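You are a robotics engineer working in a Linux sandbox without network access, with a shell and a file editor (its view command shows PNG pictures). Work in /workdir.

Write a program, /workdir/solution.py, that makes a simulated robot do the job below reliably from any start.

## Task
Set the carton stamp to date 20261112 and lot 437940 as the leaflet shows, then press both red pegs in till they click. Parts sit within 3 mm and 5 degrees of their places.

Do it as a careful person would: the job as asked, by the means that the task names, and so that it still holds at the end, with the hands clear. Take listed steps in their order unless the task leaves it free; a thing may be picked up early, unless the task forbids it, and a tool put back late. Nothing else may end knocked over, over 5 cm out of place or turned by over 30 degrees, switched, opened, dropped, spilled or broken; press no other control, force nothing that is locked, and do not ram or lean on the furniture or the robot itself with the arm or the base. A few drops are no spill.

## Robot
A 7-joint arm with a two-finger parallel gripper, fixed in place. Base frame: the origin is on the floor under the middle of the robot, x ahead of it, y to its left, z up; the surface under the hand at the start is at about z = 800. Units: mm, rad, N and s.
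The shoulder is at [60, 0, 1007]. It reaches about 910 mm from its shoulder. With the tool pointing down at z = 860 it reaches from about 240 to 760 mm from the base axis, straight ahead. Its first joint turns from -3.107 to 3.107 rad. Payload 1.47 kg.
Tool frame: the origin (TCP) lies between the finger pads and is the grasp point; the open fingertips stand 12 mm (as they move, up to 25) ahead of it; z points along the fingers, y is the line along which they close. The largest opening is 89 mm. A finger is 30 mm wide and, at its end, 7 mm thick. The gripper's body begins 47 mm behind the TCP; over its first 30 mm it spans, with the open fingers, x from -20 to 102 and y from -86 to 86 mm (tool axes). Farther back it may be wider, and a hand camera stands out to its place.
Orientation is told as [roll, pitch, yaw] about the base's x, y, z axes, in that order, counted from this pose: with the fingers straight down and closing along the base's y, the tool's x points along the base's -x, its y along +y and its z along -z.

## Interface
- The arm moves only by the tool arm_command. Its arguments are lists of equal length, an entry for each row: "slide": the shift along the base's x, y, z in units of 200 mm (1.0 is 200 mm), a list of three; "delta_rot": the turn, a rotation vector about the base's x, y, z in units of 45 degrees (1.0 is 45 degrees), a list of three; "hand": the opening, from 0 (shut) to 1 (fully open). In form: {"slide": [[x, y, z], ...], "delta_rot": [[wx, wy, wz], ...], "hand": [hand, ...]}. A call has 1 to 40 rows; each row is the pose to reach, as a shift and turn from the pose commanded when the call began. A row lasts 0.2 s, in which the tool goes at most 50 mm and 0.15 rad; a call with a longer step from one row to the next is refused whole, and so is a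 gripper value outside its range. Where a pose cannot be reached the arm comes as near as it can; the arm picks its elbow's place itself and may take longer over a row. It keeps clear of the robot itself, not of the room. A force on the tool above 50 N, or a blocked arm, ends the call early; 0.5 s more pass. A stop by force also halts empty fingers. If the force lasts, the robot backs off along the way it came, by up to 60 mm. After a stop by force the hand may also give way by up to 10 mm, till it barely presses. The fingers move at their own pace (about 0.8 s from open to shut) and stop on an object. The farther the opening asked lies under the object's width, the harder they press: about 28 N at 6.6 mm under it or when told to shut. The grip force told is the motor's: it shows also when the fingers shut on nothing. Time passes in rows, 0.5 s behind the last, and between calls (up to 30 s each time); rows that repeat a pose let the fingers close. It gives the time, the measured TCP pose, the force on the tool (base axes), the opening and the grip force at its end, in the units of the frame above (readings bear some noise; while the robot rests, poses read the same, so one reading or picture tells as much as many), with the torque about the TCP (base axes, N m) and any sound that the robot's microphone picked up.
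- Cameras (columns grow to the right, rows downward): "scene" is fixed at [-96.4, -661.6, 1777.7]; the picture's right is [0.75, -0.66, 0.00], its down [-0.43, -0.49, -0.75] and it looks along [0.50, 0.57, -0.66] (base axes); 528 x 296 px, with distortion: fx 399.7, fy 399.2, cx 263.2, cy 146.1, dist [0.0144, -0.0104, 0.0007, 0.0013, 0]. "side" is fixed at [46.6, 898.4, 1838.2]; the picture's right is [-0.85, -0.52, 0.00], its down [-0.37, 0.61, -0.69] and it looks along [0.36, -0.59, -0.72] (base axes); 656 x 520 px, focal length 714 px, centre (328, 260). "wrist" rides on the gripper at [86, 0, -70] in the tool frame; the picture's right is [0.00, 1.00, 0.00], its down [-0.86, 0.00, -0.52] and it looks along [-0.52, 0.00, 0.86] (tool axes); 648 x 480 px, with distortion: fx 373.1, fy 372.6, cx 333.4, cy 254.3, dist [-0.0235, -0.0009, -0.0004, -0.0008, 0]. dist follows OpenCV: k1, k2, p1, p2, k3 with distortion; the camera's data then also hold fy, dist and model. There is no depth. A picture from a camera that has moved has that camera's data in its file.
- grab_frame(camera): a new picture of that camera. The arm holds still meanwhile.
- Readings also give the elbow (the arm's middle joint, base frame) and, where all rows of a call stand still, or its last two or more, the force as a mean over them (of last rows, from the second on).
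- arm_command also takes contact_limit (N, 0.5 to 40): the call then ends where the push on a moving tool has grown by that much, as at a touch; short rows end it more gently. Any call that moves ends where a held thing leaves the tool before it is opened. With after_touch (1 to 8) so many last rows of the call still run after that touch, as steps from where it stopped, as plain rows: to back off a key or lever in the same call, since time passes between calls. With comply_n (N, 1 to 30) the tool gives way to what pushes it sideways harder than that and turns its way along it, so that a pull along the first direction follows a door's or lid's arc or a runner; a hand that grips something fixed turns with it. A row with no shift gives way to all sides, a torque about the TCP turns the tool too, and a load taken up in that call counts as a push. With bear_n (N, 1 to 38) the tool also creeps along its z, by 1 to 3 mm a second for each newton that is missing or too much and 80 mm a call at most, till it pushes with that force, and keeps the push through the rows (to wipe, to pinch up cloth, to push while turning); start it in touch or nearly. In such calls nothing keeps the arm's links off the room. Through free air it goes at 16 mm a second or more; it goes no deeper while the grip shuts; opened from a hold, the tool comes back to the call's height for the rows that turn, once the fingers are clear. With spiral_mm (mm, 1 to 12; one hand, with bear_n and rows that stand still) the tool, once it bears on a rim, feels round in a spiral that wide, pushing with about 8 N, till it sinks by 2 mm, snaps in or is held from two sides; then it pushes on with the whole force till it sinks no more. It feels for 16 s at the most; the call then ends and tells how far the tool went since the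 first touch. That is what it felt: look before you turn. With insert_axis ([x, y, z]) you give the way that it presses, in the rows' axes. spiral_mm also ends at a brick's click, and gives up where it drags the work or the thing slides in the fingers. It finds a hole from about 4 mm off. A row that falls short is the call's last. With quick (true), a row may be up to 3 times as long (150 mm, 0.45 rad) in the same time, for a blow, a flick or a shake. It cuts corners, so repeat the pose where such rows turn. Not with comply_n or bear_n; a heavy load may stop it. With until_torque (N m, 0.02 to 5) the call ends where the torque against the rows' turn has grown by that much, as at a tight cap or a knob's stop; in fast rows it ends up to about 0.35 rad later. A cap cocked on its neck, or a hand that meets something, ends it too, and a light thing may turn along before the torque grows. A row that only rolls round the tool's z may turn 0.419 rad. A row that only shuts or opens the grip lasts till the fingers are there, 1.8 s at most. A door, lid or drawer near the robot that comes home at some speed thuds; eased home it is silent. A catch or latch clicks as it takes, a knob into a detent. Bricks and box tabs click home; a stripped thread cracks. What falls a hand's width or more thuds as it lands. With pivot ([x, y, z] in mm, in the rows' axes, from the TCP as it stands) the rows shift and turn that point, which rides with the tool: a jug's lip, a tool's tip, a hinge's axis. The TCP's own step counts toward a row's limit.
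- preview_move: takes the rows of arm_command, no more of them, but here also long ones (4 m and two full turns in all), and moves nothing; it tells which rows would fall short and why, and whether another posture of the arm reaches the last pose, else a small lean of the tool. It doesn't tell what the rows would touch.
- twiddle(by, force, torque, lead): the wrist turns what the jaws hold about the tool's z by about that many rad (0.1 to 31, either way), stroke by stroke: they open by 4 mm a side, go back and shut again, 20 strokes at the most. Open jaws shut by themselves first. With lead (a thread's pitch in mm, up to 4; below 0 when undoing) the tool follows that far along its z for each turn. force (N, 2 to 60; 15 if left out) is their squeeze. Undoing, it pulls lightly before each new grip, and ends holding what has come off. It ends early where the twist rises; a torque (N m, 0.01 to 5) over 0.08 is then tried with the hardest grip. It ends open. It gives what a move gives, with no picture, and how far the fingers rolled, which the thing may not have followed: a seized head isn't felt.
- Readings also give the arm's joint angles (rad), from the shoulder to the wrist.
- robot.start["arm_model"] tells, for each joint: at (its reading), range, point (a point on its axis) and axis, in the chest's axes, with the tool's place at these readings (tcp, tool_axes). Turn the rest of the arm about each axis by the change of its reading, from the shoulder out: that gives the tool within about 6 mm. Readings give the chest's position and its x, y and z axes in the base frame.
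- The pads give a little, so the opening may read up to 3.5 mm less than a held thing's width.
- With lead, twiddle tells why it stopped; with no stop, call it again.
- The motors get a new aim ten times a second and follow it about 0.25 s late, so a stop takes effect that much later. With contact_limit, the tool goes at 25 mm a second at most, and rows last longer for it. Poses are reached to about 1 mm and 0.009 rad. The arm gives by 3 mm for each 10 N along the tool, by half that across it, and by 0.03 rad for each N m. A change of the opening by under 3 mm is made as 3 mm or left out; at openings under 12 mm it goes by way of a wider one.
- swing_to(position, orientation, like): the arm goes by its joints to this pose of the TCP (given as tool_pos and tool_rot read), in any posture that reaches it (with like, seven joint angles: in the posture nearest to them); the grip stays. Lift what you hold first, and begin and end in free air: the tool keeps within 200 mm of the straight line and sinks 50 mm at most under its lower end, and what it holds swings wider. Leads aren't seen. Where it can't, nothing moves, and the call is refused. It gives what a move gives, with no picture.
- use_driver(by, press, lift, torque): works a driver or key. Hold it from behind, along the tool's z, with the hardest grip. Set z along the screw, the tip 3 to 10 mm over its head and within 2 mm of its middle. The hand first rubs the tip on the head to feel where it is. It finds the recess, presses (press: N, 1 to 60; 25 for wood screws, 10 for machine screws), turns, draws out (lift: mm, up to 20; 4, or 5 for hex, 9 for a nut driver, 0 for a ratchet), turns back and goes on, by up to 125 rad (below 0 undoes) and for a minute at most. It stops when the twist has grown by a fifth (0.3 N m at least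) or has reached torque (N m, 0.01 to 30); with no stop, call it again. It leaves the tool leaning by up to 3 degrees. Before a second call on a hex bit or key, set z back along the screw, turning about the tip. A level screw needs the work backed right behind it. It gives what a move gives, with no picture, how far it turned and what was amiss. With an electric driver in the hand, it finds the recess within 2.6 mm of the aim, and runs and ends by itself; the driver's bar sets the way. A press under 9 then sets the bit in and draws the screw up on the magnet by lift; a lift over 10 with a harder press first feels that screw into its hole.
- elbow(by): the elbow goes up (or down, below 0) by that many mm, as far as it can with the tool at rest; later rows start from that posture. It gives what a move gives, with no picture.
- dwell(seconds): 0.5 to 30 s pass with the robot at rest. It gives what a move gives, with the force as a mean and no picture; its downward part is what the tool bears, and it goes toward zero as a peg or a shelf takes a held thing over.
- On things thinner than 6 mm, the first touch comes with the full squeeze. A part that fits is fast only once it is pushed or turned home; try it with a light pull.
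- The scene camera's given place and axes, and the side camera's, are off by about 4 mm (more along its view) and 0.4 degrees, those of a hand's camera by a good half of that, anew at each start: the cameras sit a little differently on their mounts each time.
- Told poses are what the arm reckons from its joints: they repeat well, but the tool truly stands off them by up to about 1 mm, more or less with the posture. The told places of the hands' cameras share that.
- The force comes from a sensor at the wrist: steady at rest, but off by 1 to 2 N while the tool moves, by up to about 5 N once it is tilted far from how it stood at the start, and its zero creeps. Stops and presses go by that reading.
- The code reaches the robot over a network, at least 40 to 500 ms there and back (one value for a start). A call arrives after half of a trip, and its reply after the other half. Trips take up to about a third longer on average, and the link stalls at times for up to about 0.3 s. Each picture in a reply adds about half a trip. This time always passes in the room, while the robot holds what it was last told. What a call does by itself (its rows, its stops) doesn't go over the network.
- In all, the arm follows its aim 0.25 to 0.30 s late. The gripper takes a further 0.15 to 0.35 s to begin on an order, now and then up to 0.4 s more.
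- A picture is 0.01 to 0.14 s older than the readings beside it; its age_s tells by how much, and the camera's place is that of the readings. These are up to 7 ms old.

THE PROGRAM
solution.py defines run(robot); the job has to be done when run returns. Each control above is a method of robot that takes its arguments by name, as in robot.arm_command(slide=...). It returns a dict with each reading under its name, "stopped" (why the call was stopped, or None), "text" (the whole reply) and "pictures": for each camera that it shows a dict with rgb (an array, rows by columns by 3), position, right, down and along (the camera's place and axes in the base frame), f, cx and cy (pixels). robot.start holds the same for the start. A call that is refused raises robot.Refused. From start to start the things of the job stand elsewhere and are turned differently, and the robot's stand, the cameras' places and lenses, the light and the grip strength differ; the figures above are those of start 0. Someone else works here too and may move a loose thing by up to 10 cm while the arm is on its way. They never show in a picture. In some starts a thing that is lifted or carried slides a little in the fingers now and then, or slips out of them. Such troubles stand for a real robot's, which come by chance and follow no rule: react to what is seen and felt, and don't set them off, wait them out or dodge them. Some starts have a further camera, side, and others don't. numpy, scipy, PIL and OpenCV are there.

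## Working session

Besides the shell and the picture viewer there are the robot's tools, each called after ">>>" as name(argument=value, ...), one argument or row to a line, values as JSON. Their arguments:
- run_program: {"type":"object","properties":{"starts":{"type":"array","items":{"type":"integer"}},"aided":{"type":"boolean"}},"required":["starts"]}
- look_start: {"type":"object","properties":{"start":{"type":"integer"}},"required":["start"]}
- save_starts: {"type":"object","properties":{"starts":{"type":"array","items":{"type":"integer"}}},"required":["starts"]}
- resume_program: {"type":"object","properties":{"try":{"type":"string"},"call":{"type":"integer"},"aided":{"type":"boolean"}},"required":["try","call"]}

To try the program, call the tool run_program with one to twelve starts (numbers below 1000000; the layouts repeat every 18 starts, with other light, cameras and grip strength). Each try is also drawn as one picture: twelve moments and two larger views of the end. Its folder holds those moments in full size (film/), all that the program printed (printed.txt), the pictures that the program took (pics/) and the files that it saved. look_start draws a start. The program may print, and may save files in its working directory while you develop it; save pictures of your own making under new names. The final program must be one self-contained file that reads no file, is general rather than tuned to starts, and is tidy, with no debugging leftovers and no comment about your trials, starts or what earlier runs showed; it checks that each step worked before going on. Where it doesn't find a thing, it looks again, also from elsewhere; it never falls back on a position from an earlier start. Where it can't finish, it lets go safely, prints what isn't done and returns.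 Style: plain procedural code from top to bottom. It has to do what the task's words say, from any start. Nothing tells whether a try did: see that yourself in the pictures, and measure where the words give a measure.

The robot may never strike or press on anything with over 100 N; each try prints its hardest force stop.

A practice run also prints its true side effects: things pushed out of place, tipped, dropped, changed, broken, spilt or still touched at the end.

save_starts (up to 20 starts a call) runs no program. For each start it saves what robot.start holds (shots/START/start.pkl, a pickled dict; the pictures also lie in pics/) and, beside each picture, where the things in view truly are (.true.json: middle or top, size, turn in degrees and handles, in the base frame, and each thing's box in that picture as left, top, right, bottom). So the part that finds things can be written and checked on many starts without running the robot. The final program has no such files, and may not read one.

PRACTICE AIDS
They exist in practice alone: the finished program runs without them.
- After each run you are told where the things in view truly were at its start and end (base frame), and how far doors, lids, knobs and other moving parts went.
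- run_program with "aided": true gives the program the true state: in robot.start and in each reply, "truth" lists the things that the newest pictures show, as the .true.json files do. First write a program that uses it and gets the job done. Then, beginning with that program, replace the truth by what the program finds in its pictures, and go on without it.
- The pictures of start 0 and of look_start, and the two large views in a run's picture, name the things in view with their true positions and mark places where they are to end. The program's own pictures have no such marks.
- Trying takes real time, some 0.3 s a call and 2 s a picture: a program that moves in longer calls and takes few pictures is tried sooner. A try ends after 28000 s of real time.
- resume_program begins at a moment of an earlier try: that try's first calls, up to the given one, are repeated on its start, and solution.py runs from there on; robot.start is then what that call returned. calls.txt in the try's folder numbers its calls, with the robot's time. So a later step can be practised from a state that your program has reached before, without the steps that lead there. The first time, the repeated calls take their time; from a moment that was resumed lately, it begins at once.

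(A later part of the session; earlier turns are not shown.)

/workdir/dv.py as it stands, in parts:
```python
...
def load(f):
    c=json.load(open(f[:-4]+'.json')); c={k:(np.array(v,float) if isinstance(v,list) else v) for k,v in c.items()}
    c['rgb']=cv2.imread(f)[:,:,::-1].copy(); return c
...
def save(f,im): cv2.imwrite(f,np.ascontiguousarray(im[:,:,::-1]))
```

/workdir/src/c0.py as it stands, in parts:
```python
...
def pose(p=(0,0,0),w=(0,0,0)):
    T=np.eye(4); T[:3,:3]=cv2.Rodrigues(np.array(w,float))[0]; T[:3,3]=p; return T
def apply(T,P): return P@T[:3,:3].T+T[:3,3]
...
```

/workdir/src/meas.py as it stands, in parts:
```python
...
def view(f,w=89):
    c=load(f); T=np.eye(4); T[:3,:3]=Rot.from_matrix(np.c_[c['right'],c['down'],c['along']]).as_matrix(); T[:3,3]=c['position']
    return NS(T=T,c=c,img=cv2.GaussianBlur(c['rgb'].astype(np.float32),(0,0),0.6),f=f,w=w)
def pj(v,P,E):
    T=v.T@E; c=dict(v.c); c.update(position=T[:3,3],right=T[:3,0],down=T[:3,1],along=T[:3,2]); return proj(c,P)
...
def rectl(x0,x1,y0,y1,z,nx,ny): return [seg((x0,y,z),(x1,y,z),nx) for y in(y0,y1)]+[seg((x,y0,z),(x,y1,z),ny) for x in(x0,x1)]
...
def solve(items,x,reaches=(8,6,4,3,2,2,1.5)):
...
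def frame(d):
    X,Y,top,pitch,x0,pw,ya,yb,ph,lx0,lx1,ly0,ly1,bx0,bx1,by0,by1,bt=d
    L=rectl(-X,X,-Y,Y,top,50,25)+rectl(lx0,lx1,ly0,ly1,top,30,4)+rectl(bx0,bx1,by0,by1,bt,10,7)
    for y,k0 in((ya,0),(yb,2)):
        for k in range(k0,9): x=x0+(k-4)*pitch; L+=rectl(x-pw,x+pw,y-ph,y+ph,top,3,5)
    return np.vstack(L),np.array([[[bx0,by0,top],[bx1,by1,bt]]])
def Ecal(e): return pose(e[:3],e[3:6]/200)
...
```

```bash
cd /workdir
cat > src/meas3.py <<'E'
from meas import *
import meas
np.set_printoptions(suppress=True,precision=2)
D=np.array([122,59,18,24,0,9,30.5,-25.5,13,-75.3,75.3,-56.3,-43,-106,-62,-39.5,-11.5,34.])
L,B=frame(D); cal={}
for r in sorted(glob.glob('runs/007*')):
    d=pickle.load(open(r+'/log.pkl','rb')); fs=sorted(glob.glob(r+'/pics/*wrist.png'))[1:]; F=d['truth'][0]
    def fn(x,v): return pose((x[0],x[1],800+x[9]),(0,0,x[2]/100)),L,B,Ecal(x[3:9])
    it=[]
    for f,l in zip(fs,d['log']):
        if l['tag'] in('frame','survey'):
            v=view(f); u=pj(v,np.array([*F['centre'][:2],818.]),np.eye(4))
            if (u>30).all() and (u<[620,400]).all(): it.append((v,fn))
    x=solve(it,np.array([*F['centre'][:2],np.radians(F['yaw'])*100,0,0,0,0,0,0,0]),(6,4,3,3,2,2,1.5)); print(r,len(it),x[:2]-F['centre'][:2],x[3:]); cal[r]=x
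pickle.dump(cal,open('view/cal.pkl','wb'))
r='runs/007_start36'; d=pickle.load(open(r+'/log.pkl','rb')); fs=sorted(glob.glob(r+'/pics/*wrist.png'))[1:]
o=[f for f,l in zip(fs,d['log']) if l['tag'].startswith('glyph')]
save('view/a.png',np.vstack([np.hstack([load(f)['rgb'][170:330,250:410] for f in o[k::2]]) for k in(0,1)]))
E
python3 src/meas3.py | grep -v median; python3 - <<'E'
import sys; sys.path.insert(0,'/workdir/src')
from dv import *
def tri(obs):
    A=np.zeros((3,3));b=np.zeros(3)
    for f,(u,v) in obs:
        c=load(f); K=np.array([[c['f'],0,c['cx']],[0,c.get('fy',c['f']),c['cy']],[0,0,1]])
        x,y=cv2.undistortPoints(np.array([[[u,v]]],float),K,c.get('dist',np.zeros(5)))[0,0]; d=c['right']*x+c['down']*y+c['along']; d/=np.linalg.norm(d)
        M=np.eye(3)-np.outer(d,d); A+=M;b+=M@c['position']
    return np.linalg.solve(A,b).round(0)
P='runs/002_start0/pics/'; s=P+'000_side.png'
for o in ([(P+'003_wrist.png',(495,107)),(P+'008_wrist.png',(589,37)),(s,(133,310))],[(P+'003_wrist.png',(73,121)),(P+'008_wrist.png',(60,55)),(s,(254,186))],[(P+'008_wrist.png',(617,435)),(s,(32,178))],[(P+'008_wrist.png',(45,438)),(s,(184,64))]): print(tri(o))
E
```

```text
runs/007_start36 7 [-0.12 -0.37] [-1.36 -1.6   0.94  0.12  0.4   0.28 -0.66]
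runs/007_start37 7 [-0.46  0.39] [-0.32  1.25  0.89  0.32 -0.34 -0.49 -0.93]
runs/007_start38 7 [-1.07  0.43] [-0.98 -2.66  1.15 -1.44 -0.32  1.19 -0.05]
runs/007_start41 7 [-0.28  0.29] [-0.28 -2.21  1.97 -1.67  0.97  0.12 -1.12]
runs/007_start45 7 [-2.16 -0.06] [-2.34 -0.41 -0.34  0.31  0.97 -0.17 -0.84]
runs/007_start47 7 [0.03 0.76] [-3.5   1.39  1.23  0.32  0.05  0.02 -1.17]
runs/007_start48 3 [0.01 0.68] [-2.71 -1.78  1.37 -0.25  0.18 -1.57 -1.26]
runs/007_start49 7 [0.42 0.37] [-2.56  0.44 -1.82  0.11 -0.28 -0.08 -0.81]
runs/007_start50 7 [1.06 0.78] [-5.11  0.39  0.19  0.78  0.09  0.31 -0.77]
runs/007_start53 8 [-0.92  0.38] [-0.32 -1.43  1.67 -0.26  1.23  0.08 -0.66]
[807. 349. 806.]
[826. -72. 801.]
[ 961.  356. 1065.]
[ 978.  -67. 1063.]
```

View /workdir/view/a.png

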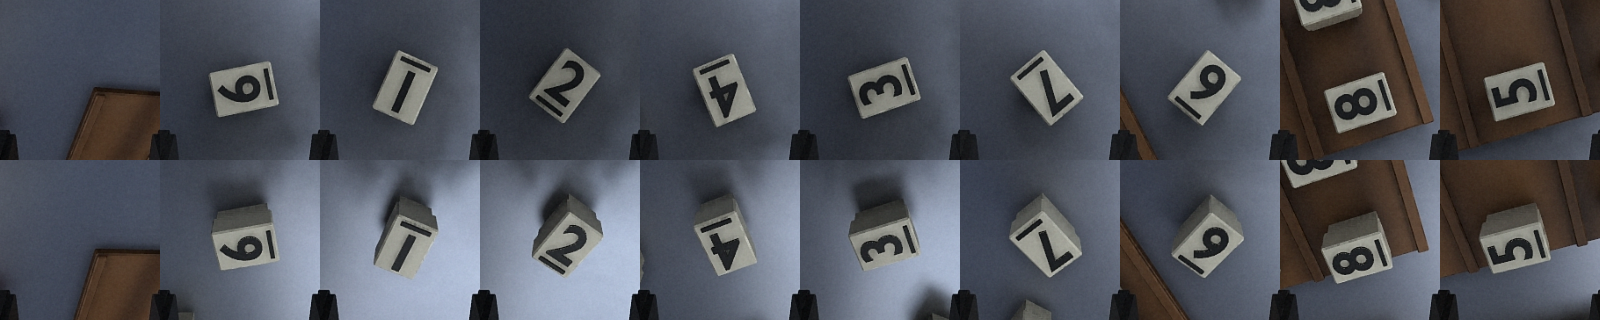

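```bash
cd /workdir
cat > src/meas4.py <<'E'
from meas import *
np.set_printoptions(suppress=True,precision=2)
cal=pickle.load(open('view/cal.pkl','rb'))
N='zero one two three four five six seven eight nine'.split()
L=np.vstack(rectl(-9.8,9.8,-14,14,29,10,14)); B=np.array([[[-9.8,-14,13],[9.8,14,29]]])
import io,contextlib
def top(v,T,E,z=29.5):
    a,b=np.meshgrid((np.arange(220)+.5)/10-11,15-(np.arange(300)+.5)/10)
    uv=pj(v,apply(T,np.stack([a,b,a*0+z],-1)),E).astype(np.float32); g=cv2.remap(v.c['rgb'].astype(np.float32).mean(2),uv[...,0],uv[...,1],cv2.INTER_CUBIC)
    lo,hi=np.percentile(g[20:-20,20:-20],[6,75]); return (g-lo)/(hi-lo)
acc={k:[] for k in range(10)}
for r in cal:
    d=pickle.load(open(r+'/log.pkl','rb')); fs=sorted(glob.glob(r+'/pics/*wrist.png'))[1:]; E=Ecal(cal[r][3:9])
    V=[(view(f),l['tag']) for f,l in zip(fs,d['log'])]
    th=[(N.index(t['name'].split()[1]),t['centre'],t['yaw']) for t in d['truth'] if 'number' in t['name'] and t['tilt']==0]
    if r.endswith('36'): th+=[(8,[566.5,-164.5,821],None),(5,[626,-160,821],None)]
    for dg,c,yaw in th:
        if dg and not r.endswith('36'): continue
        vs=[]
        for v,tag in V:
            p=np.array(c)+[0,0,14.]; u=pj(v,p,E); e=v.T[:3,3]-p; dist=np.linalg.norm(e)
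            if dist<(300 if dg==0 else 175) and e[2]/dist>0.75 and 50<u[0]<600 and 50<u[1]<(270 if abs(u[0]-333)<170 else 400): vs.append(v)
        if not vs: continue
        if yaw is None:
            v=vs[0]; u={8:(1360-1280+250,102+170),5:(1520-1440+250,92+170)}[dg]; v=[v for v,t in V if t==('glyph20' if dg==8 else 'glyph21')]; vs=v
            c=least_squares(lambda p:pj(v[0],np.r_[p,835],E)-u,c[:2]).x.tolist()+[821]; yaw=-90
        fn=lambda x,v:(pose((x[0],x[1],x[3]),(0,0,x[2]/20)),L,B,E)
        with contextlib.redirect_stdout(io.StringIO()): x=solve([(v,fn) for v in vs],np.array([c[0],c[1],np.radians(yaw)*20,c[2]-15]),(5,4,3,2,2,1.5))
        print(dg,len(vs),x[:2]-c[:2],np.degrees(x[2]/20)-yaw,x[3])
        for v in vs[:1 if dg else 9]: acc[dg].append(top(v,fn(x,v)[0],E))
G=[np.mean(acc[k],0) for k in range(10)]; np.save('view/glyphs.npy',G)
out=[]
for k,g in enumerate(G):
    m=(g<0.5); m[:18]=m[-15:]=0; m[:,:18]=m[:,-18:]=0
    cs=[cv2.approxPolyDP(c,1.7,True)[:,0] for c in cv2.findContours(m.astype(np.uint8),cv2.RETR_LIST,cv2.CHAIN_APPROX_NONE)[0] if cv2.contourArea(c)>150]
    im=cv2.cvtColor((g*200+20).clip(0,255).astype(np.uint8),cv2.COLOR_GRAY2RGB); cv2.polylines(im,cs,True,(255,0,0),1); out.append(im)
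    print(k,[' '.join(f'{x-110},{150-y}' for x,y in c) for c in cs])
save('view/a.png',np.vstack([np.hstack(out[:5]),np.hstack(out[5:])]))
E
python3 src/meas4.py
```

```text
0 2 [-1.11  0.23] 0.13785067543014407 800.3735652423475
6 2 [0.09 0.15] -0.44092427155069913 798.8609415402397
1 2 [0.01 0.32] 0.08245093414536075 799.1956213511215
2 2 [ 0.41 -0.43] 0.31918288364755654 799.1258352494008
4 3 [-0.05 -0.18] 0.4812288211579112 799.0893982463442
3 3 [0.01 0.25] -0.3052893038645692 798.8950265878173
7 3 [-0.13 -0.87] 0.10924839731795366 799.5592197782662
9 3 [0.26 0.19] -0.09949808782042169 799.3048661872214
8 2 [-0.22 -0.08] 0.019527853467991463 804.5944964727285
5 2 [ 0.36 -0.66] 0.17053227007312444 804.8152492933775
0 3 [-0.81 -0.08] -0.31217456556379375 799.4483667239734
0 1 [-2.22  0.05] -2.7413996313365345 801.5969987125856
0 1 [-1.4   1.24] -0.5069801682552111 802.1766521035929
0 1 [-2.96  0.41] 0.34661116112360446 807.9272947944437
0 2 [-0.96  0.13] 0.018076877404929803 799.1029490087208
0 ['-71,-107 -69,-117 -55,-120 61,-119 67,-114 66,-103 59,-97 -64,-99', '-4,81 3,81 12,70 19,51 21,35 18,-12 11,-26 1,-34 -9,-34 -19,-27 -24,-17 -29,8 -29,35 -25,60 -19,71', '-12,118 -33,108 -45,96 -55,79 -65,44 -65,10 -61,-17 -47,-48 -20,-69 4,-72 16,-69 31,-59 48,-34 56,-5 57,43 50,73 36,97 26,107 9,117']
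1 ['-68,-106 -68,-118 -64,-122 -15,-122 -10,-124 9,-121 18,-123 28,-121 70,-122 73,-117 73,-104 71,-102 -63,-102', '16,118 -12,117 -15,115 -15,-68 -12,-75 20,-73 19,116']
2 ['-73,-109 -72,-121 -58,-125 -57,-129 -52,-126 -51,-129 -45,-131 -42,-130 -45,-126 -43,-123 32,-123 38,-121 59,-122 68,-119 68,-105 64,-102 -55,-101 -68,-102', '-43,109 -59,96 -59,53 -55,54 -43,69 -28,80 -9,82 0,78 8,69 11,50 9,35 1,18 -20,-14 -61,-63 -64,-69 -61,-75 -28,-76 57,-74 59,-72 58,-41 34,-42 0,-39 34,11 43,33 46,58 45,71 39,86 22,107 7,114 -23,116']
3 ['-74,-106 -74,-118 -71,-122 9,-120 63,-122 68,-119 66,-101 -71,-102', '-17,119 -37,115 -51,108 -51,77 -48,75 -26,83 -2,81 7,75 10,67 8,53 -3,44 -20,42 -25,38 -24,11 -21,8 -1,6 12,-8 13,-23 5,-36 -5,-40 -29,-38 -54,-26 -55,-49 -54,-61 -47,-66 -23,-73 9,-71 25,-63 38,-50 46,-34 49,-15 46,5 35,22 34,30 45,54 46,64 41,89 35,99 25,108 8,116']
4 ['-72,-115 -62,-121 3,-122 19,-119 54,-122 68,-121 71,-118 71,-104 66,-96 -51,-95 -71,-97', '29,125 3,97 -67,10 -67,-9 -61,-15 -15,-16 -9,-14 1,-16 7,-14 10,-27 9,-67 11,-72 17,-75 35,-73 43,-75 47,-70 48,-40 46,-34 48,-19 50,-16 63,-16 65,-14 66,13 62,23 50,24 47,28 46,118 43,123']
5 ['-73,-105 -73,-119 -69,-121 -35,-121 -30,-119 63,-121 67,-118 66,-103 63,-101 -68,-100', '-44,119 -45,46 -47,41 -45,18 -43,16 -19,18 1,13 14,2 17,-5 17,-17 8,-31 -8,-40 -32,-38 -56,-25 -59,-31 -58,-58 -55,-63 -25,-73 11,-70 26,-62 41,-48 50,-31 52,-6 48,11 41,26 28,39 9,48 -11,52 -12,80 -8,85 42,86 44,89 43,117 40,119 22,117']
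6 ['68,-105 65,-101 37,-99 -70,-101 -72,-103 -72,-117 -69,-120 -24,-121 66,-120', '-21,3 -7,7 12,3 21,-11 17,-32 2,-40 -14,-37 -22,-29 -27,-15 -27,-6', '14,117 -12,99 -38,68 -52,43 -58,23 -62,-6 -58,-29 -49,-49 -31,-65 -7,-72 14,-71 32,-62 47,-47 55,-25 54,0 50,11 34,30 13,39 -12,41 2,65 19,82 33,91 33,94']
7 ['-68,-105 -68,-119 -65,-122 -30,-124 23,-122 32,-124 68,-123 72,-120 72,-105 68,-102 -65,-102', '65,115 -12,117 -52,116 -60,113 -61,86 -58,82 -51,84 8,82 11,78 -14,17 -47,-52 -49,-63 -23,-74 -17,-69 13,0 26,24 37,54 54,87 60,105 66,113']
8 ['-74,-102 -73,-116 -61,-119 -12,-117 53,-119 67,-117 67,-102 62,-98 -72,-99', '-15,8 -5,10 8,8 15,4 21,-4 22,-20 17,-30 11,-35 3,-38 -8,-38 -18,-34 -25,-27 -29,-10 -25,-1', '-13,85 -2,87 7,85 19,75 20,62 13,50 1,44 -6,44 -16,48 -24,57 -25,62 -21,77', '-7,121 -22,118 -39,109 -50,98 -56,87 -61,63 -54,41 -45,26 -55,16 -59,8 -65,-15 -62,-32 -50,-52 -42,-59 -22,-68 -2,-71 13,-69 34,-60 51,-41 56,-28 56,-1 49,15 37,28 49,40 56,60 51,87 35,109 16,119']
9 ['-70,-107 -70,-121 -60,-126 -28,-124 -14,-126 69,-124 71,-121 71,-107 67,-103 -65,-103', '-21,72 -16,77 -5,81 2,81 13,76 22,66 23,44 5,35 -12,38 -24,52', '3,114 -20,111 -35,103 -48,91 -56,74 -58,50 -52,32 -36,12 -19,4 6,1 9,-2 -1,-20 -36,-51 -16,-75 -11,-74 8,-59 38,-24 55,12 57,36 60,43 56,69 44,92 33,104 16,112']
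```

View /workdir/view/a.png

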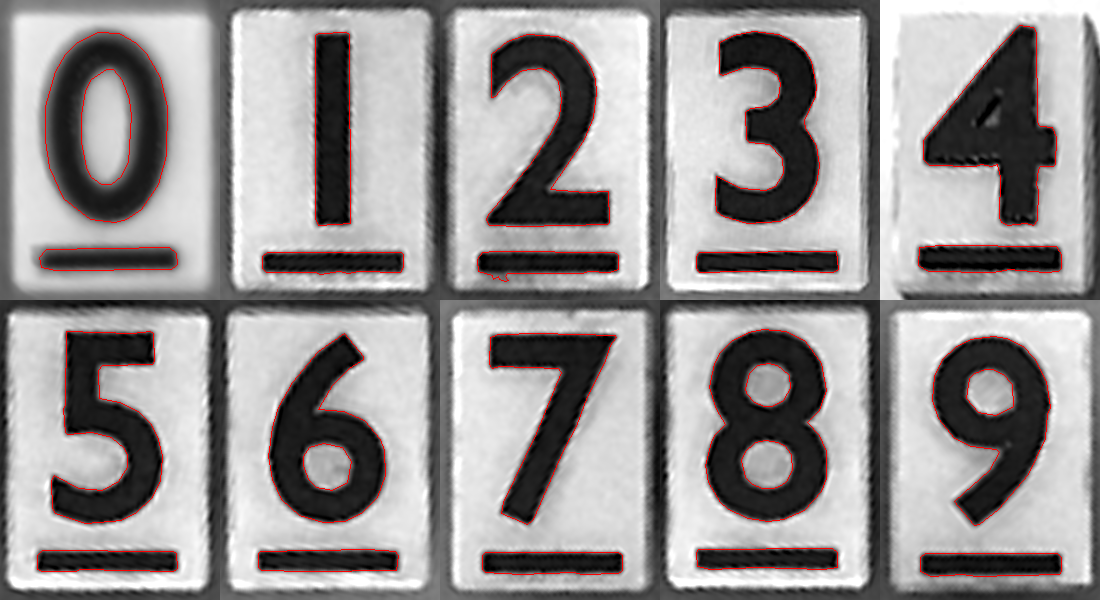

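```bash
cd /workdir && ls -la . src view | head -100 && cat src/c0.py
```

```text
.:
total 56
drwxr-xr-x  8 agent agent 4096 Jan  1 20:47 .
drwxr-xr-x 22 root  root  4096 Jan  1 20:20 ..
-rw-r--r--  1 agent agent 1330 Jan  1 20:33 dv.py
-rw-r--r--  1 agent agent 3009 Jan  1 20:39 lib0.py
drwxr-xr-x  2 agent agent 4096 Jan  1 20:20 pics
drwxr-xr-x 19 agent agent 4096 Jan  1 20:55 runs
drwxr-xr-x 30 agent agent 4096 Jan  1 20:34 shots
-rw-r--r--  1 agent agent 5570 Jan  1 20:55 solution.py
drwxr-xr-x  2 agent agent 4096 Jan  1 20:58 src
drwxr-xr-x  3 agent agent 4096 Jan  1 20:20 start0
-rw-r--r--  1 agent agent  820 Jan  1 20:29 tools_mont.py
drwxr-xr-x  2 agent agent 4096 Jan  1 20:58 view

src:
total 36
drwxr-xr-x 2 agent agent 4096 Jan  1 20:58 .
drwxr-xr-x 8 agent agent 4096 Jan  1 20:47 ..
-rw-r--r-- 1 agent agent 4280 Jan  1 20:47 c0.py
-rw-r--r-- 1 agent agent 4881 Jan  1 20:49 meas.py
-rw-r--r-- 1 agent agent 1873 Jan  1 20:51 meas2.py
-rw-r--r-- 1 agent agent 1137 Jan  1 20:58 meas3.py
-rw-r--r-- 1 agent agent 2602 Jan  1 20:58 meas4.py

view:
total 7796
drwxr-xr-x 2 agent agent    4096 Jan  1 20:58 .
drwxr-xr-x 8 agent agent    4096 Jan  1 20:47 ..
-rw-r--r-- 1 agent agent  829795 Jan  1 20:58 a.png
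-rw-r--r-- 1 agent agent  375377 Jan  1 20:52 b.png
-rw-r--r-- 1 agent agent 1471636 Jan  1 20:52 c.png
-rw-r--r-- 1 agent agent    1412 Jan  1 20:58 cal.pkl
-rw-r--r-- 1 agent agent 5280128 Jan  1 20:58 glyphs.npy
-rw-r--r-- 1 agent agent     560 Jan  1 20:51 x.npy
import numpy as np, cv2, pickle, time
from types import SimpleNamespace
from scipy.spatial.transform import Rotation
S=SimpleNamespace()
DOWN=np.diag([-1.,1,-1,1])
def pose(p=(0,0,0),w=(0,0,0)):
    T=np.eye(4); T[:3,:3]=cv2.Rodrigues(np.array(w,float))[0]; T[:3,3]=p; return T
def apply(T,P): return P@T[:3,:3].T+T[:3,3]
def rotvec(R): return Rotation.from_matrix(R).as_rotvec()
def forward(Q):
    m=S.arm; n=len(Q); R=np.tile(np.eye(3),(n,1,1)); t=np.zeros((n,3)); axes=[];points=[]
    for i in range(7):
        axes.append(R@m.axis[i]); points.append(R@m.point[i]+t)
        R=R@Rotation.from_rotvec(np.outer(Q[:,i]-m.at[i],m.axis[i])).as_matrix()
        t=points[-1]-R@m.point[i]
    T=np.tile(np.eye(4),(n,1,1)); T[:,:3,:3]=R@m.axes; T[:,:3,3]=R@m.tcp+t
    return T,np.stack(axes,1),np.stack(points,1)
def inverse(T):
    T=np.array(T).reshape(-1,4,4); free=[0,1,3,4,5,6]
    w=T[:,:3,3]-200*T[:,:3,2]-S.arm.point[0]
    Q=np.tile([0,0.4,0,1.5,0,1.1,0],(len(T),1)); Q[:,0]=np.arctan2(w[:,1],w[:,0])
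    Q[:,6]=Q[:,0]-np.arctan2(T[:,1,1],T[:,0,1])-np.pi/2
    for _ in range(14):
        F,axes,points=forward(Q)
        e=np.c_[T[:,:3,3]-F[:,:3,3],200*rotvec(T[:,:3,:3]@F[:,:3,:3].transpose(0,2,1))]
        J=np.concatenate([np.cross(axes,F[:,None,:3,3]-points),200*axes],2)[:,free]
        d=np.linalg.solve(J@J.transpose(0,2,1)+40*np.eye(6),J@e[...,None])[...,0]
        Q[:,free]+=d/np.maximum(1,np.abs(d).max(1,keepdims=True)/0.6)
        Q[:,:6]=np.clip(Q[:,:6],[-2.5,-1,0,0.3,-2.2,0.1],[2.5,1.9,0,2.9,2.2,2.6])
    Q[:,6]=(Q[:,6]+np.pi)%(2*np.pi)-np.pi
    reach=np.linalg.norm(points[:,5]-points[:,0],axis=1)
    return Q,(np.linalg.norm(e,axis=1)<1)&(reach<640)&(Q[:,5]>0.3)&(abs(Q[:,6])<2.95)
def note(o):
    S.reply=o; S.tool=pose(o['tool_pos'],Rotation.from_euler('xyz',o['tool_rot']).as_rotvec())@DOWN; return o
def init(robot):
    S.robot=robot; note(robot.start); S.opening=89
    m=robot.start['arm_model']; c=np.array(robot.start['chest position']); a=np.array(m['axis'])
    S.arm=SimpleNamespace(at=np.array(m['at']),axis=a/np.linalg.norm(a,axis=1)[:,None],point=m['point']+c,tcp=m['tcp']+c,axes=Rotation.from_matrix(np.array(m['tool_axes']).T).as_matrix())
def follow(way,step=45,**k):
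    rows=[]; a=S.tool
    for b in way:
        d=b[:3,3]-a[:3,3]; w=rotvec(b[:3,:3]@a[:3,:3].T)
        n=int(max(1,np.ceil(np.linalg.norm(d)/step),np.ceil(np.linalg.norm(w)/0.14)))
        for f in np.arange(1,n+1)/n:
            T=pose((0,0,0),w*f)@a; T[:3,3]=a[:3,3]+d*f; rows.append(T)
        a=b
    base=S.tool
    for i in range(0,len(rows),40):
        part=rows[i:i+40]
        o=note(S.robot.arm_command(slide=[((T[:3,3]-base[:3,3])/200).tolist() for T in part],delta_rot=[(rotvec(T[:3,:3]@base[:3,:3].T)/(np.pi/4)).tolist() for T in part],hand=[S.opening/89]*len(part),**k))
        base=part[-1]
        if o['stopped'] or np.linalg.norm(S.tool[:3,3]-base[:3,3])>5:
            print('SHORT',base[:3,3].round(1),o['text'].replace('\n',' ')); return False
    return True
def raised(T,dz): return pose((0,0,dz))@T
def travel(T,z=0):
    a=raised(S.tool,max(0,z-S.tool[2,3])); b=raised(T,max(0,z-T[2,3]))
    Q,ok=inverse([a,b]); Q[0,6]+=2*np.pi*np.round((S.reply['joint angles'][6]-Q[0,6])/(2*np.pi))
    F=forward(Q[0]+np.linspace(0,1,30)[:,None]*(Q[1]-Q[0]))[0]
    n=int(1+max(np.linalg.norm(np.diff(F[:,:3,3],axis=0),axis=1).max()*29/44,np.linalg.norm(rotvec(F[1:,:3,:3]@F[:-1,:3,:3].transpose(0,2,1)),axis=1).max()*29/0.135))
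    F=forward(Q[0]+np.linspace(0,1,n+1)[:,None]*(Q[1]-Q[0]))[0]; F[:,2,3]=np.linspace(a[2,3],b[2,3],n+1)
    way=([a] if a[2,3]>S.tool[2,3]+1 else [])+list(F[1:-1])+[b]+([T] if b[2,3]>T[2,3]+1 else [])
    r=follow(way); print('q',Q[1].round(2),ok,S.reply['joint angles'],S.reply['clock']); return r
MOUNT=pose((85.3,1,-70.6),(0,-0.543,0))
def viewpose(c,az,tilt,spin=0):
    T=pose(c,(0,0,az))@pose(w=(0,-tilt,0))@pose(w=(0,0,spin))@DOWN
    return T@np.linalg.inv(MOUNT)
def lookat(t,dist,az,tilt,spin=0):
    return viewpose(np.array(t)-dist*np.array([np.cos(az)*np.sin(tilt),np.sin(az)*np.sin(tilt),-np.cos(tilt)]),az,tilt,spin)
def snap(tag,cam='wrist'):
    p=S.robot.grab_frame(camera=cam)['pictures'][cam]; p=dict(p); p.pop('rgb'); p['tag']=tag; p['w']=S.reply['grip_width']; p['tool']=S.tool; S.log.append(p)
```

```bash
cd /workdir && cat dv.py tools_mont.py src/meas.py; ls runs runs/007_start36 runs/007_start36/pics | head -120
```

```text
import json,cv2,numpy as np,glob,pickle
from scipy.spatial.transform import Rotation as Rot
def load(f):
    c=json.load(open(f[:-4]+'.json')); c={k:(np.array(v,float) if isinstance(v,list) else v) for k,v in c.items()}
    c['rgb']=cv2.imread(f)[:,:,::-1].copy(); return c
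def proj(c,P):
    P=np.asarray(P,float); d=P-c['position']; z=d@c['along']; x=d@c['right']/z; y=d@c['down']/z
    k=c.get('dist',np.zeros(5)); r=x*x+y*y; s=1+k[0]*r+k[1]*r*r+k[4]*r**3
    u=x*s+2*k[2]*x*y+k[3]*(r+2*x*x); v=y*s+k[2]*(r+2*y*y)+2*k[3]*x*y
    return np.stack([u*c['f']+c['cx'],v*c.get('fy',c['f'])+c['cy']],-1)
def rect(c,o,ex,ey,w,h,s):
    a,b=np.meshgrid((np.arange(int(w*s))+.5)/s-w/2,(np.arange(int(h*s))+.5)/s-h/2)
    uv=proj(c,np.array(o)+a[...,None]*np.array(ex)+b[...,None]*np.array(ey)).astype(np.float32)
    return cv2.remap(c['rgb'],uv[...,0],uv[...,1],cv2.INTER_CUBIC)
def grid(im,w,h,s,st=10):
    im=im.copy()
    for x in range(-int(w/2//st)*st,int(w/2)+1,st):
        X=int((x+w/2)*s); cv2.line(im,(X,0),(X,8),(0,255,0),1); cv2.putText(im,str(x),(X-8,20),0,0.35,(0,255,0),1)
    for y in range(-int(h/2//st)*st,int(h/2)+1,st):
        Y=int((y+h/2)*s); cv2.line(im,(0,Y),(8,Y),(0,255,0),1); cv2.putText(im,str(y),(10,Y+4),0,0.35,(0,255,0),1)
    return im
def save(f,im): cv2.imwrite(f,np.ascontiguousarray(im[:,:,::-1]))
import sys,cv2,numpy as np
def mont(files,out,cols=3,scale=1.0,labels=None):
    ims=[]
    for i,f in enumerate(files):
        im=cv2.imread(f) if isinstance(f,str) else f
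        if im is None: continue
        im=cv2.resize(im,None,fx=scale,fy=scale,interpolation=cv2.INTER_AREA if scale<1 else cv2.INTER_CUBIC)
        cv2.putText(im,str(labels[i]) if labels else (f if isinstance(f,str) else ''),(4,14),0,0.45,(0,255,255),1)
        ims.append(im)
    h=max(i.shape[0] for i in ims); w=max(i.shape[1] for i in ims)
    rows=(len(ims)+cols-1)//cols
    M=np.zeros((rows*h,cols*w,3),np.uint8)
    for k,i in enumerate(ims):
        M[k//cols*h:k//cols*h+i.shape[0],k%cols*w:k%cols*w+i.shape[1]]=i
    cv2.imwrite(out,M)
if __name__=='__main__':
    mont(sys.argv[4:],sys.argv[1],int(sys.argv[2]),float(sys.argv[3]))
import sys; sys.path.insert(0,'/workdir'); sys.path.insert(0,'/workdir/src')
from dv import *
from c0 import pose,apply,rotvec,MOUNT
from scipy.optimize import least_squares
from types import SimpleNamespace as NS
def view(f,w=89):
    c=load(f); T=np.eye(4); T[:3,:3]=Rot.from_matrix(np.c_[c['right'],c['down'],c['along']]).as_matrix(); T[:3,3]=c['position']
    return NS(T=T,c=c,img=cv2.GaussianBlur(c['rgb'].astype(np.float32),(0,0),0.6),f=f,w=w)
def pj(v,P,E):
    T=v.T@E; c=dict(v.c); c.update(position=T[:3,3],right=T[:3,0],down=T[:3,1],along=T[:3,2]); return proj(c,P)
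def seg(a,b,n): 
    a=np.array(a,float);b=np.array(b,float); t=(np.arange(n)+1)/(n+1)
    return np.c_[a+t[:,None]*(b-a),np.tile((b-a)/np.linalg.norm(b-a),(n,1))]
def rectl(x0,x1,y0,y1,z,nx,ny): return [seg((x0,y,z),(x1,y,z),nx) for y in(y0,y1)]+[seg((x,y0,z),(x,y1,z),ny) for x in(x0,x1)]
def boxl(x0,x1,y0,y1,z0,z1,nx,ny,nz): return rectl(x0,x1,y0,y1,z0,nx,ny)+rectl(x0,x1,y0,y1,z1,nx,ny)+[seg((x,y,z0),(x,y,z1),nz) for x in(x0,x1) for y in(y0,y1)]
def hidden(P,eye,boxes):
    d=eye-P; d[abs(d)<1e-9]=1e-9
    a=(boxes[:,None,0]+.15-P)/d; b=(boxes[:,None,1]-.15-P)/d
    return ((np.minimum(a,b).max(2).clip(0))<np.maximum(a,b).min(2).clip(None,1)).any(0)
def hits(v,T,L,boxes,E,reach):
    eye=apply(np.linalg.inv(T),(v.T@E)[:3,3]); ok=~hidden(L[:,:3],eye,boxes)
    uv=pj(v,apply(T,L[:,:3]),E); t=pj(v,apply(T,L[:,:3]+0.1*L[:,3:]),E)-uv; t/=np.linalg.norm(t,axis=1)[:,None]+1e-9; n=np.c_[-t[:,1],t[:,0]]
    ok&=(uv>6).all(1)&(uv<[642,474]).all(1)
    s=np.arange(-reach-1,reach+1.01,0.5); prof=0
    for k in(-1.5,0,1.5):
        g=(uv[:,None]+s[:,None]*n[:,None]+k*t[:,None]).astype(np.float32); prof=prof+cv2.remap(v.img,g[...,0],g[...,1],cv2.INTER_LINEAR)/3
    ok&=prof.max(2).min(1)>32
    G=np.linalg.norm(prof[:,2:]-prof[:,:-2],axis=2); s=s[1:-1]
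    pk=(G[:,1:-1]>=G[:,2:])&(G[:,1:-1]>G[:,:-2]); i=(pk*G[:,1:-1]*np.exp(-(s[1:-1]/reach)**2)).argmax(1)+1; r=np.arange(len(L))
    a,b,c=G[r,i-1],G[r,i],G[r,i+1]; off=s[i]+0.25*(a-c)/(a-2*b+c-1e-6); ok&=pk[r,i-1]&(b>4)
    return np.where(ok)[0],n[ok],(n*uv).sum(1)[ok]+off[ok],np.minimum(b[ok],20)/20
def solve(items,x,reaches=(8,6,4,3,2,2,1.5)):
    "items: list of (view, fn(x,view)->(T,L,boxes,E))"
    for reach in reaches:
        H=[]
        for v,fn in items:
            T,L,B,E=fn(x,v); H.append(hits(v,T,L,B,E,reach))
        x0=x.copy()
        def res(x):
            o=[]
            for (v,fn),(i,n,t,w) in zip(items,H):
                T,L,B,E=fn(x,v); o.append(((pj(v,apply(T,L[i,:3]),E)*n).sum(1)-t)*w)
            return np.concatenate(o+[(x-x0)*0.3])
        r=least_squares(res,x,loss='cauchy',f_scale=reach/5,max_nfev=6); x=r.x
    print('median res',np.median(abs(r.fun)),len(r.fun)); return x
def draw(v,T,L,B,E,s=3,half=None):
    eye=apply(np.linalg.inv(T),(v.T@E)[:3,3]); uv=pj(v,apply(T,L[~hidden(L[:,:3],eye,B),:3]),E)
    im=cv2.resize(v.c['rgb'],None,fx=s,fy=s,interpolation=cv2.INTER_CUBIC)
    for u in uv: cv2.circle(im,tuple(np.round((u+.5)*s-.5).astype(int)),1,(0,255,0),-1)
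    if half: 
        c=(uv.mean(0)*s).astype(int).clip(half,np.array(im.shape[1::-1])-half); im=im[c[1]-half:c[1]+half,c[0]-half:c[0]+half]
    return im
FN='X Y top pitch x0 pw ya yb ph lx0 lx1 ly0 ly1 bx0 bx1 by0 by1 btop'.split()
FD=np.array([122,59,18,24,0,9.5,31,-25,13.5,-75,75,-56,-43,-106,-62,-39,-11,34.])
def frame(d):
    X,Y,top,pitch,x0,pw,ya,yb,ph,lx0,lx1,ly0,ly1,bx0,bx1,by0,by1,bt=d
    L=rectl(-X,X,-Y,Y,top,50,25)+rectl(lx0,lx1,ly0,ly1,top,30,4)+rectl(bx0,bx1,by0,by1,bt,10,7)
    for y,k0 in((ya,0),(yb,2)):
        for k in range(k0,9): x=x0+(k-4)*pitch; L+=rectl(x-pw,x+pw,y-ph,y+ph,top,3,5)
    return np.vstack(L),np.array([[[bx0,by0,top],[bx1,by1,bt]]])
def Ecal(e): return pose(e[:3],e[3:6]/200)
if __name__=='__main__':
    items=[];x=list(FD); runs=[('006_start22',(370,43,-90)),('006_start26',(628,114,-89)),('006_start31',(556,330,-45)),('005_start0',(627,40,-90))]
    for k,(r,F) in enumerate(runs):
        x+=[F[0],F[1],np.radians(F[2])*100,0,0,0,0,0,0]
        def fn(x,v,k=k):
            p=x[18+9*k:27+9*k]; L,B=frame(x[:18]); return pose((p[0],p[1],800),(0,0,p[2]/100)),L,B,Ecal(p[3:])
        fs=sorted(glob.glob(f'runs/{r}/pics/*wrist.png'))
        if k==3: fs=[f for f in fs if f[-13:-10] in('043','067','163')]+[f'runs/002_start0/pics/{n}_wrist.png' for n in('022','024','027','030')]
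        for f in fs:
            v=view(f); u=pj(v,np.array([F[0],F[1],818.]),np.eye(4))
            if (u>30).all() and (u<[620,400]).all(): items.append((v,fn))
    x=np.array(x,float); print(len(items))
    x=solve(items,x,(5,4,3,3,2,2,1.5))
    print(dict(zip(FN,x[:18].round(2).tolist())))
    for k in range(4): p=x[18+9*k:27+9*k].copy(); p[2]=np.degrees(p[2]/100); print(runs[k],p.round(2))
    np.save('view/x.npy',x)
    v,fn=items[-4]; save('view/a.png',draw(v,*fn(x,v))[650:1350,500:1900])
runs:
002_start0
004_start0
005_start0
006_start22
006_start26
006_start31
007_start36
007_start37
007_start38
007_start41
007_start45
007_start47
007_start48
007_start49
007_start50
007_start53
008_start0

runs/007_start36:
calls.txt
film
film.png
log.pkl
pics
printed.txt
solution.py

runs/007_start36/pics:
000_scene.json
000_scene.png
000_side.json
000_side.png
000_wrist.json
000_wrist.png
002_wrist.json
002_wrist.png
005_wrist.json
005_wrist.png
007_wrist.json
007_wrist.png
009_wrist.json
009_wrist.png
012_wrist.json
012_wrist.png
014_wrist.json
014_wrist.png
016_wrist.json
016_wrist.png
019_wrist.json
019_wrist.png
021_wrist.json
021_wrist.png
024_wrist.json
024_wrist.png
026_wrist.json
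026_wrist.png
029_wrist.json
029_wrist.png
031_wrist.json
031_wrist.png
034_wrist.json
034_wrist.png
036_wrist.json
036_wrist.png
039_wrist.json
039_wrist.png
041_wrist.json
041_wrist.png
043_wrist.json
043_wrist.png
046_wrist.json
046_wrist.png
048_wrist.json
048_wrist.png
051_wrist.json
051_wrist.png
053_wrist.json
053_wrist.png
056_wrist.json
056_wrist.png
058_wrist.json
058_wrist.png
060_wrist.json
060_wrist.png
063_wrist.json
063_wrist.png
065_wrist.json
065_wrist.png
068_wrist.json
068_wrist.png
070_wrist.json
070_wrist.png
073_wrist.json
073_wrist.png
075_wrist.json
075_wrist.png
077_wrist.json
077_wrist.png
080_wrist.json
080_wrist.png
082_wrist.json
082_wrist.png
085_wrist.json
085_wrist.png
087_wrist.json
087_wrist.png
```

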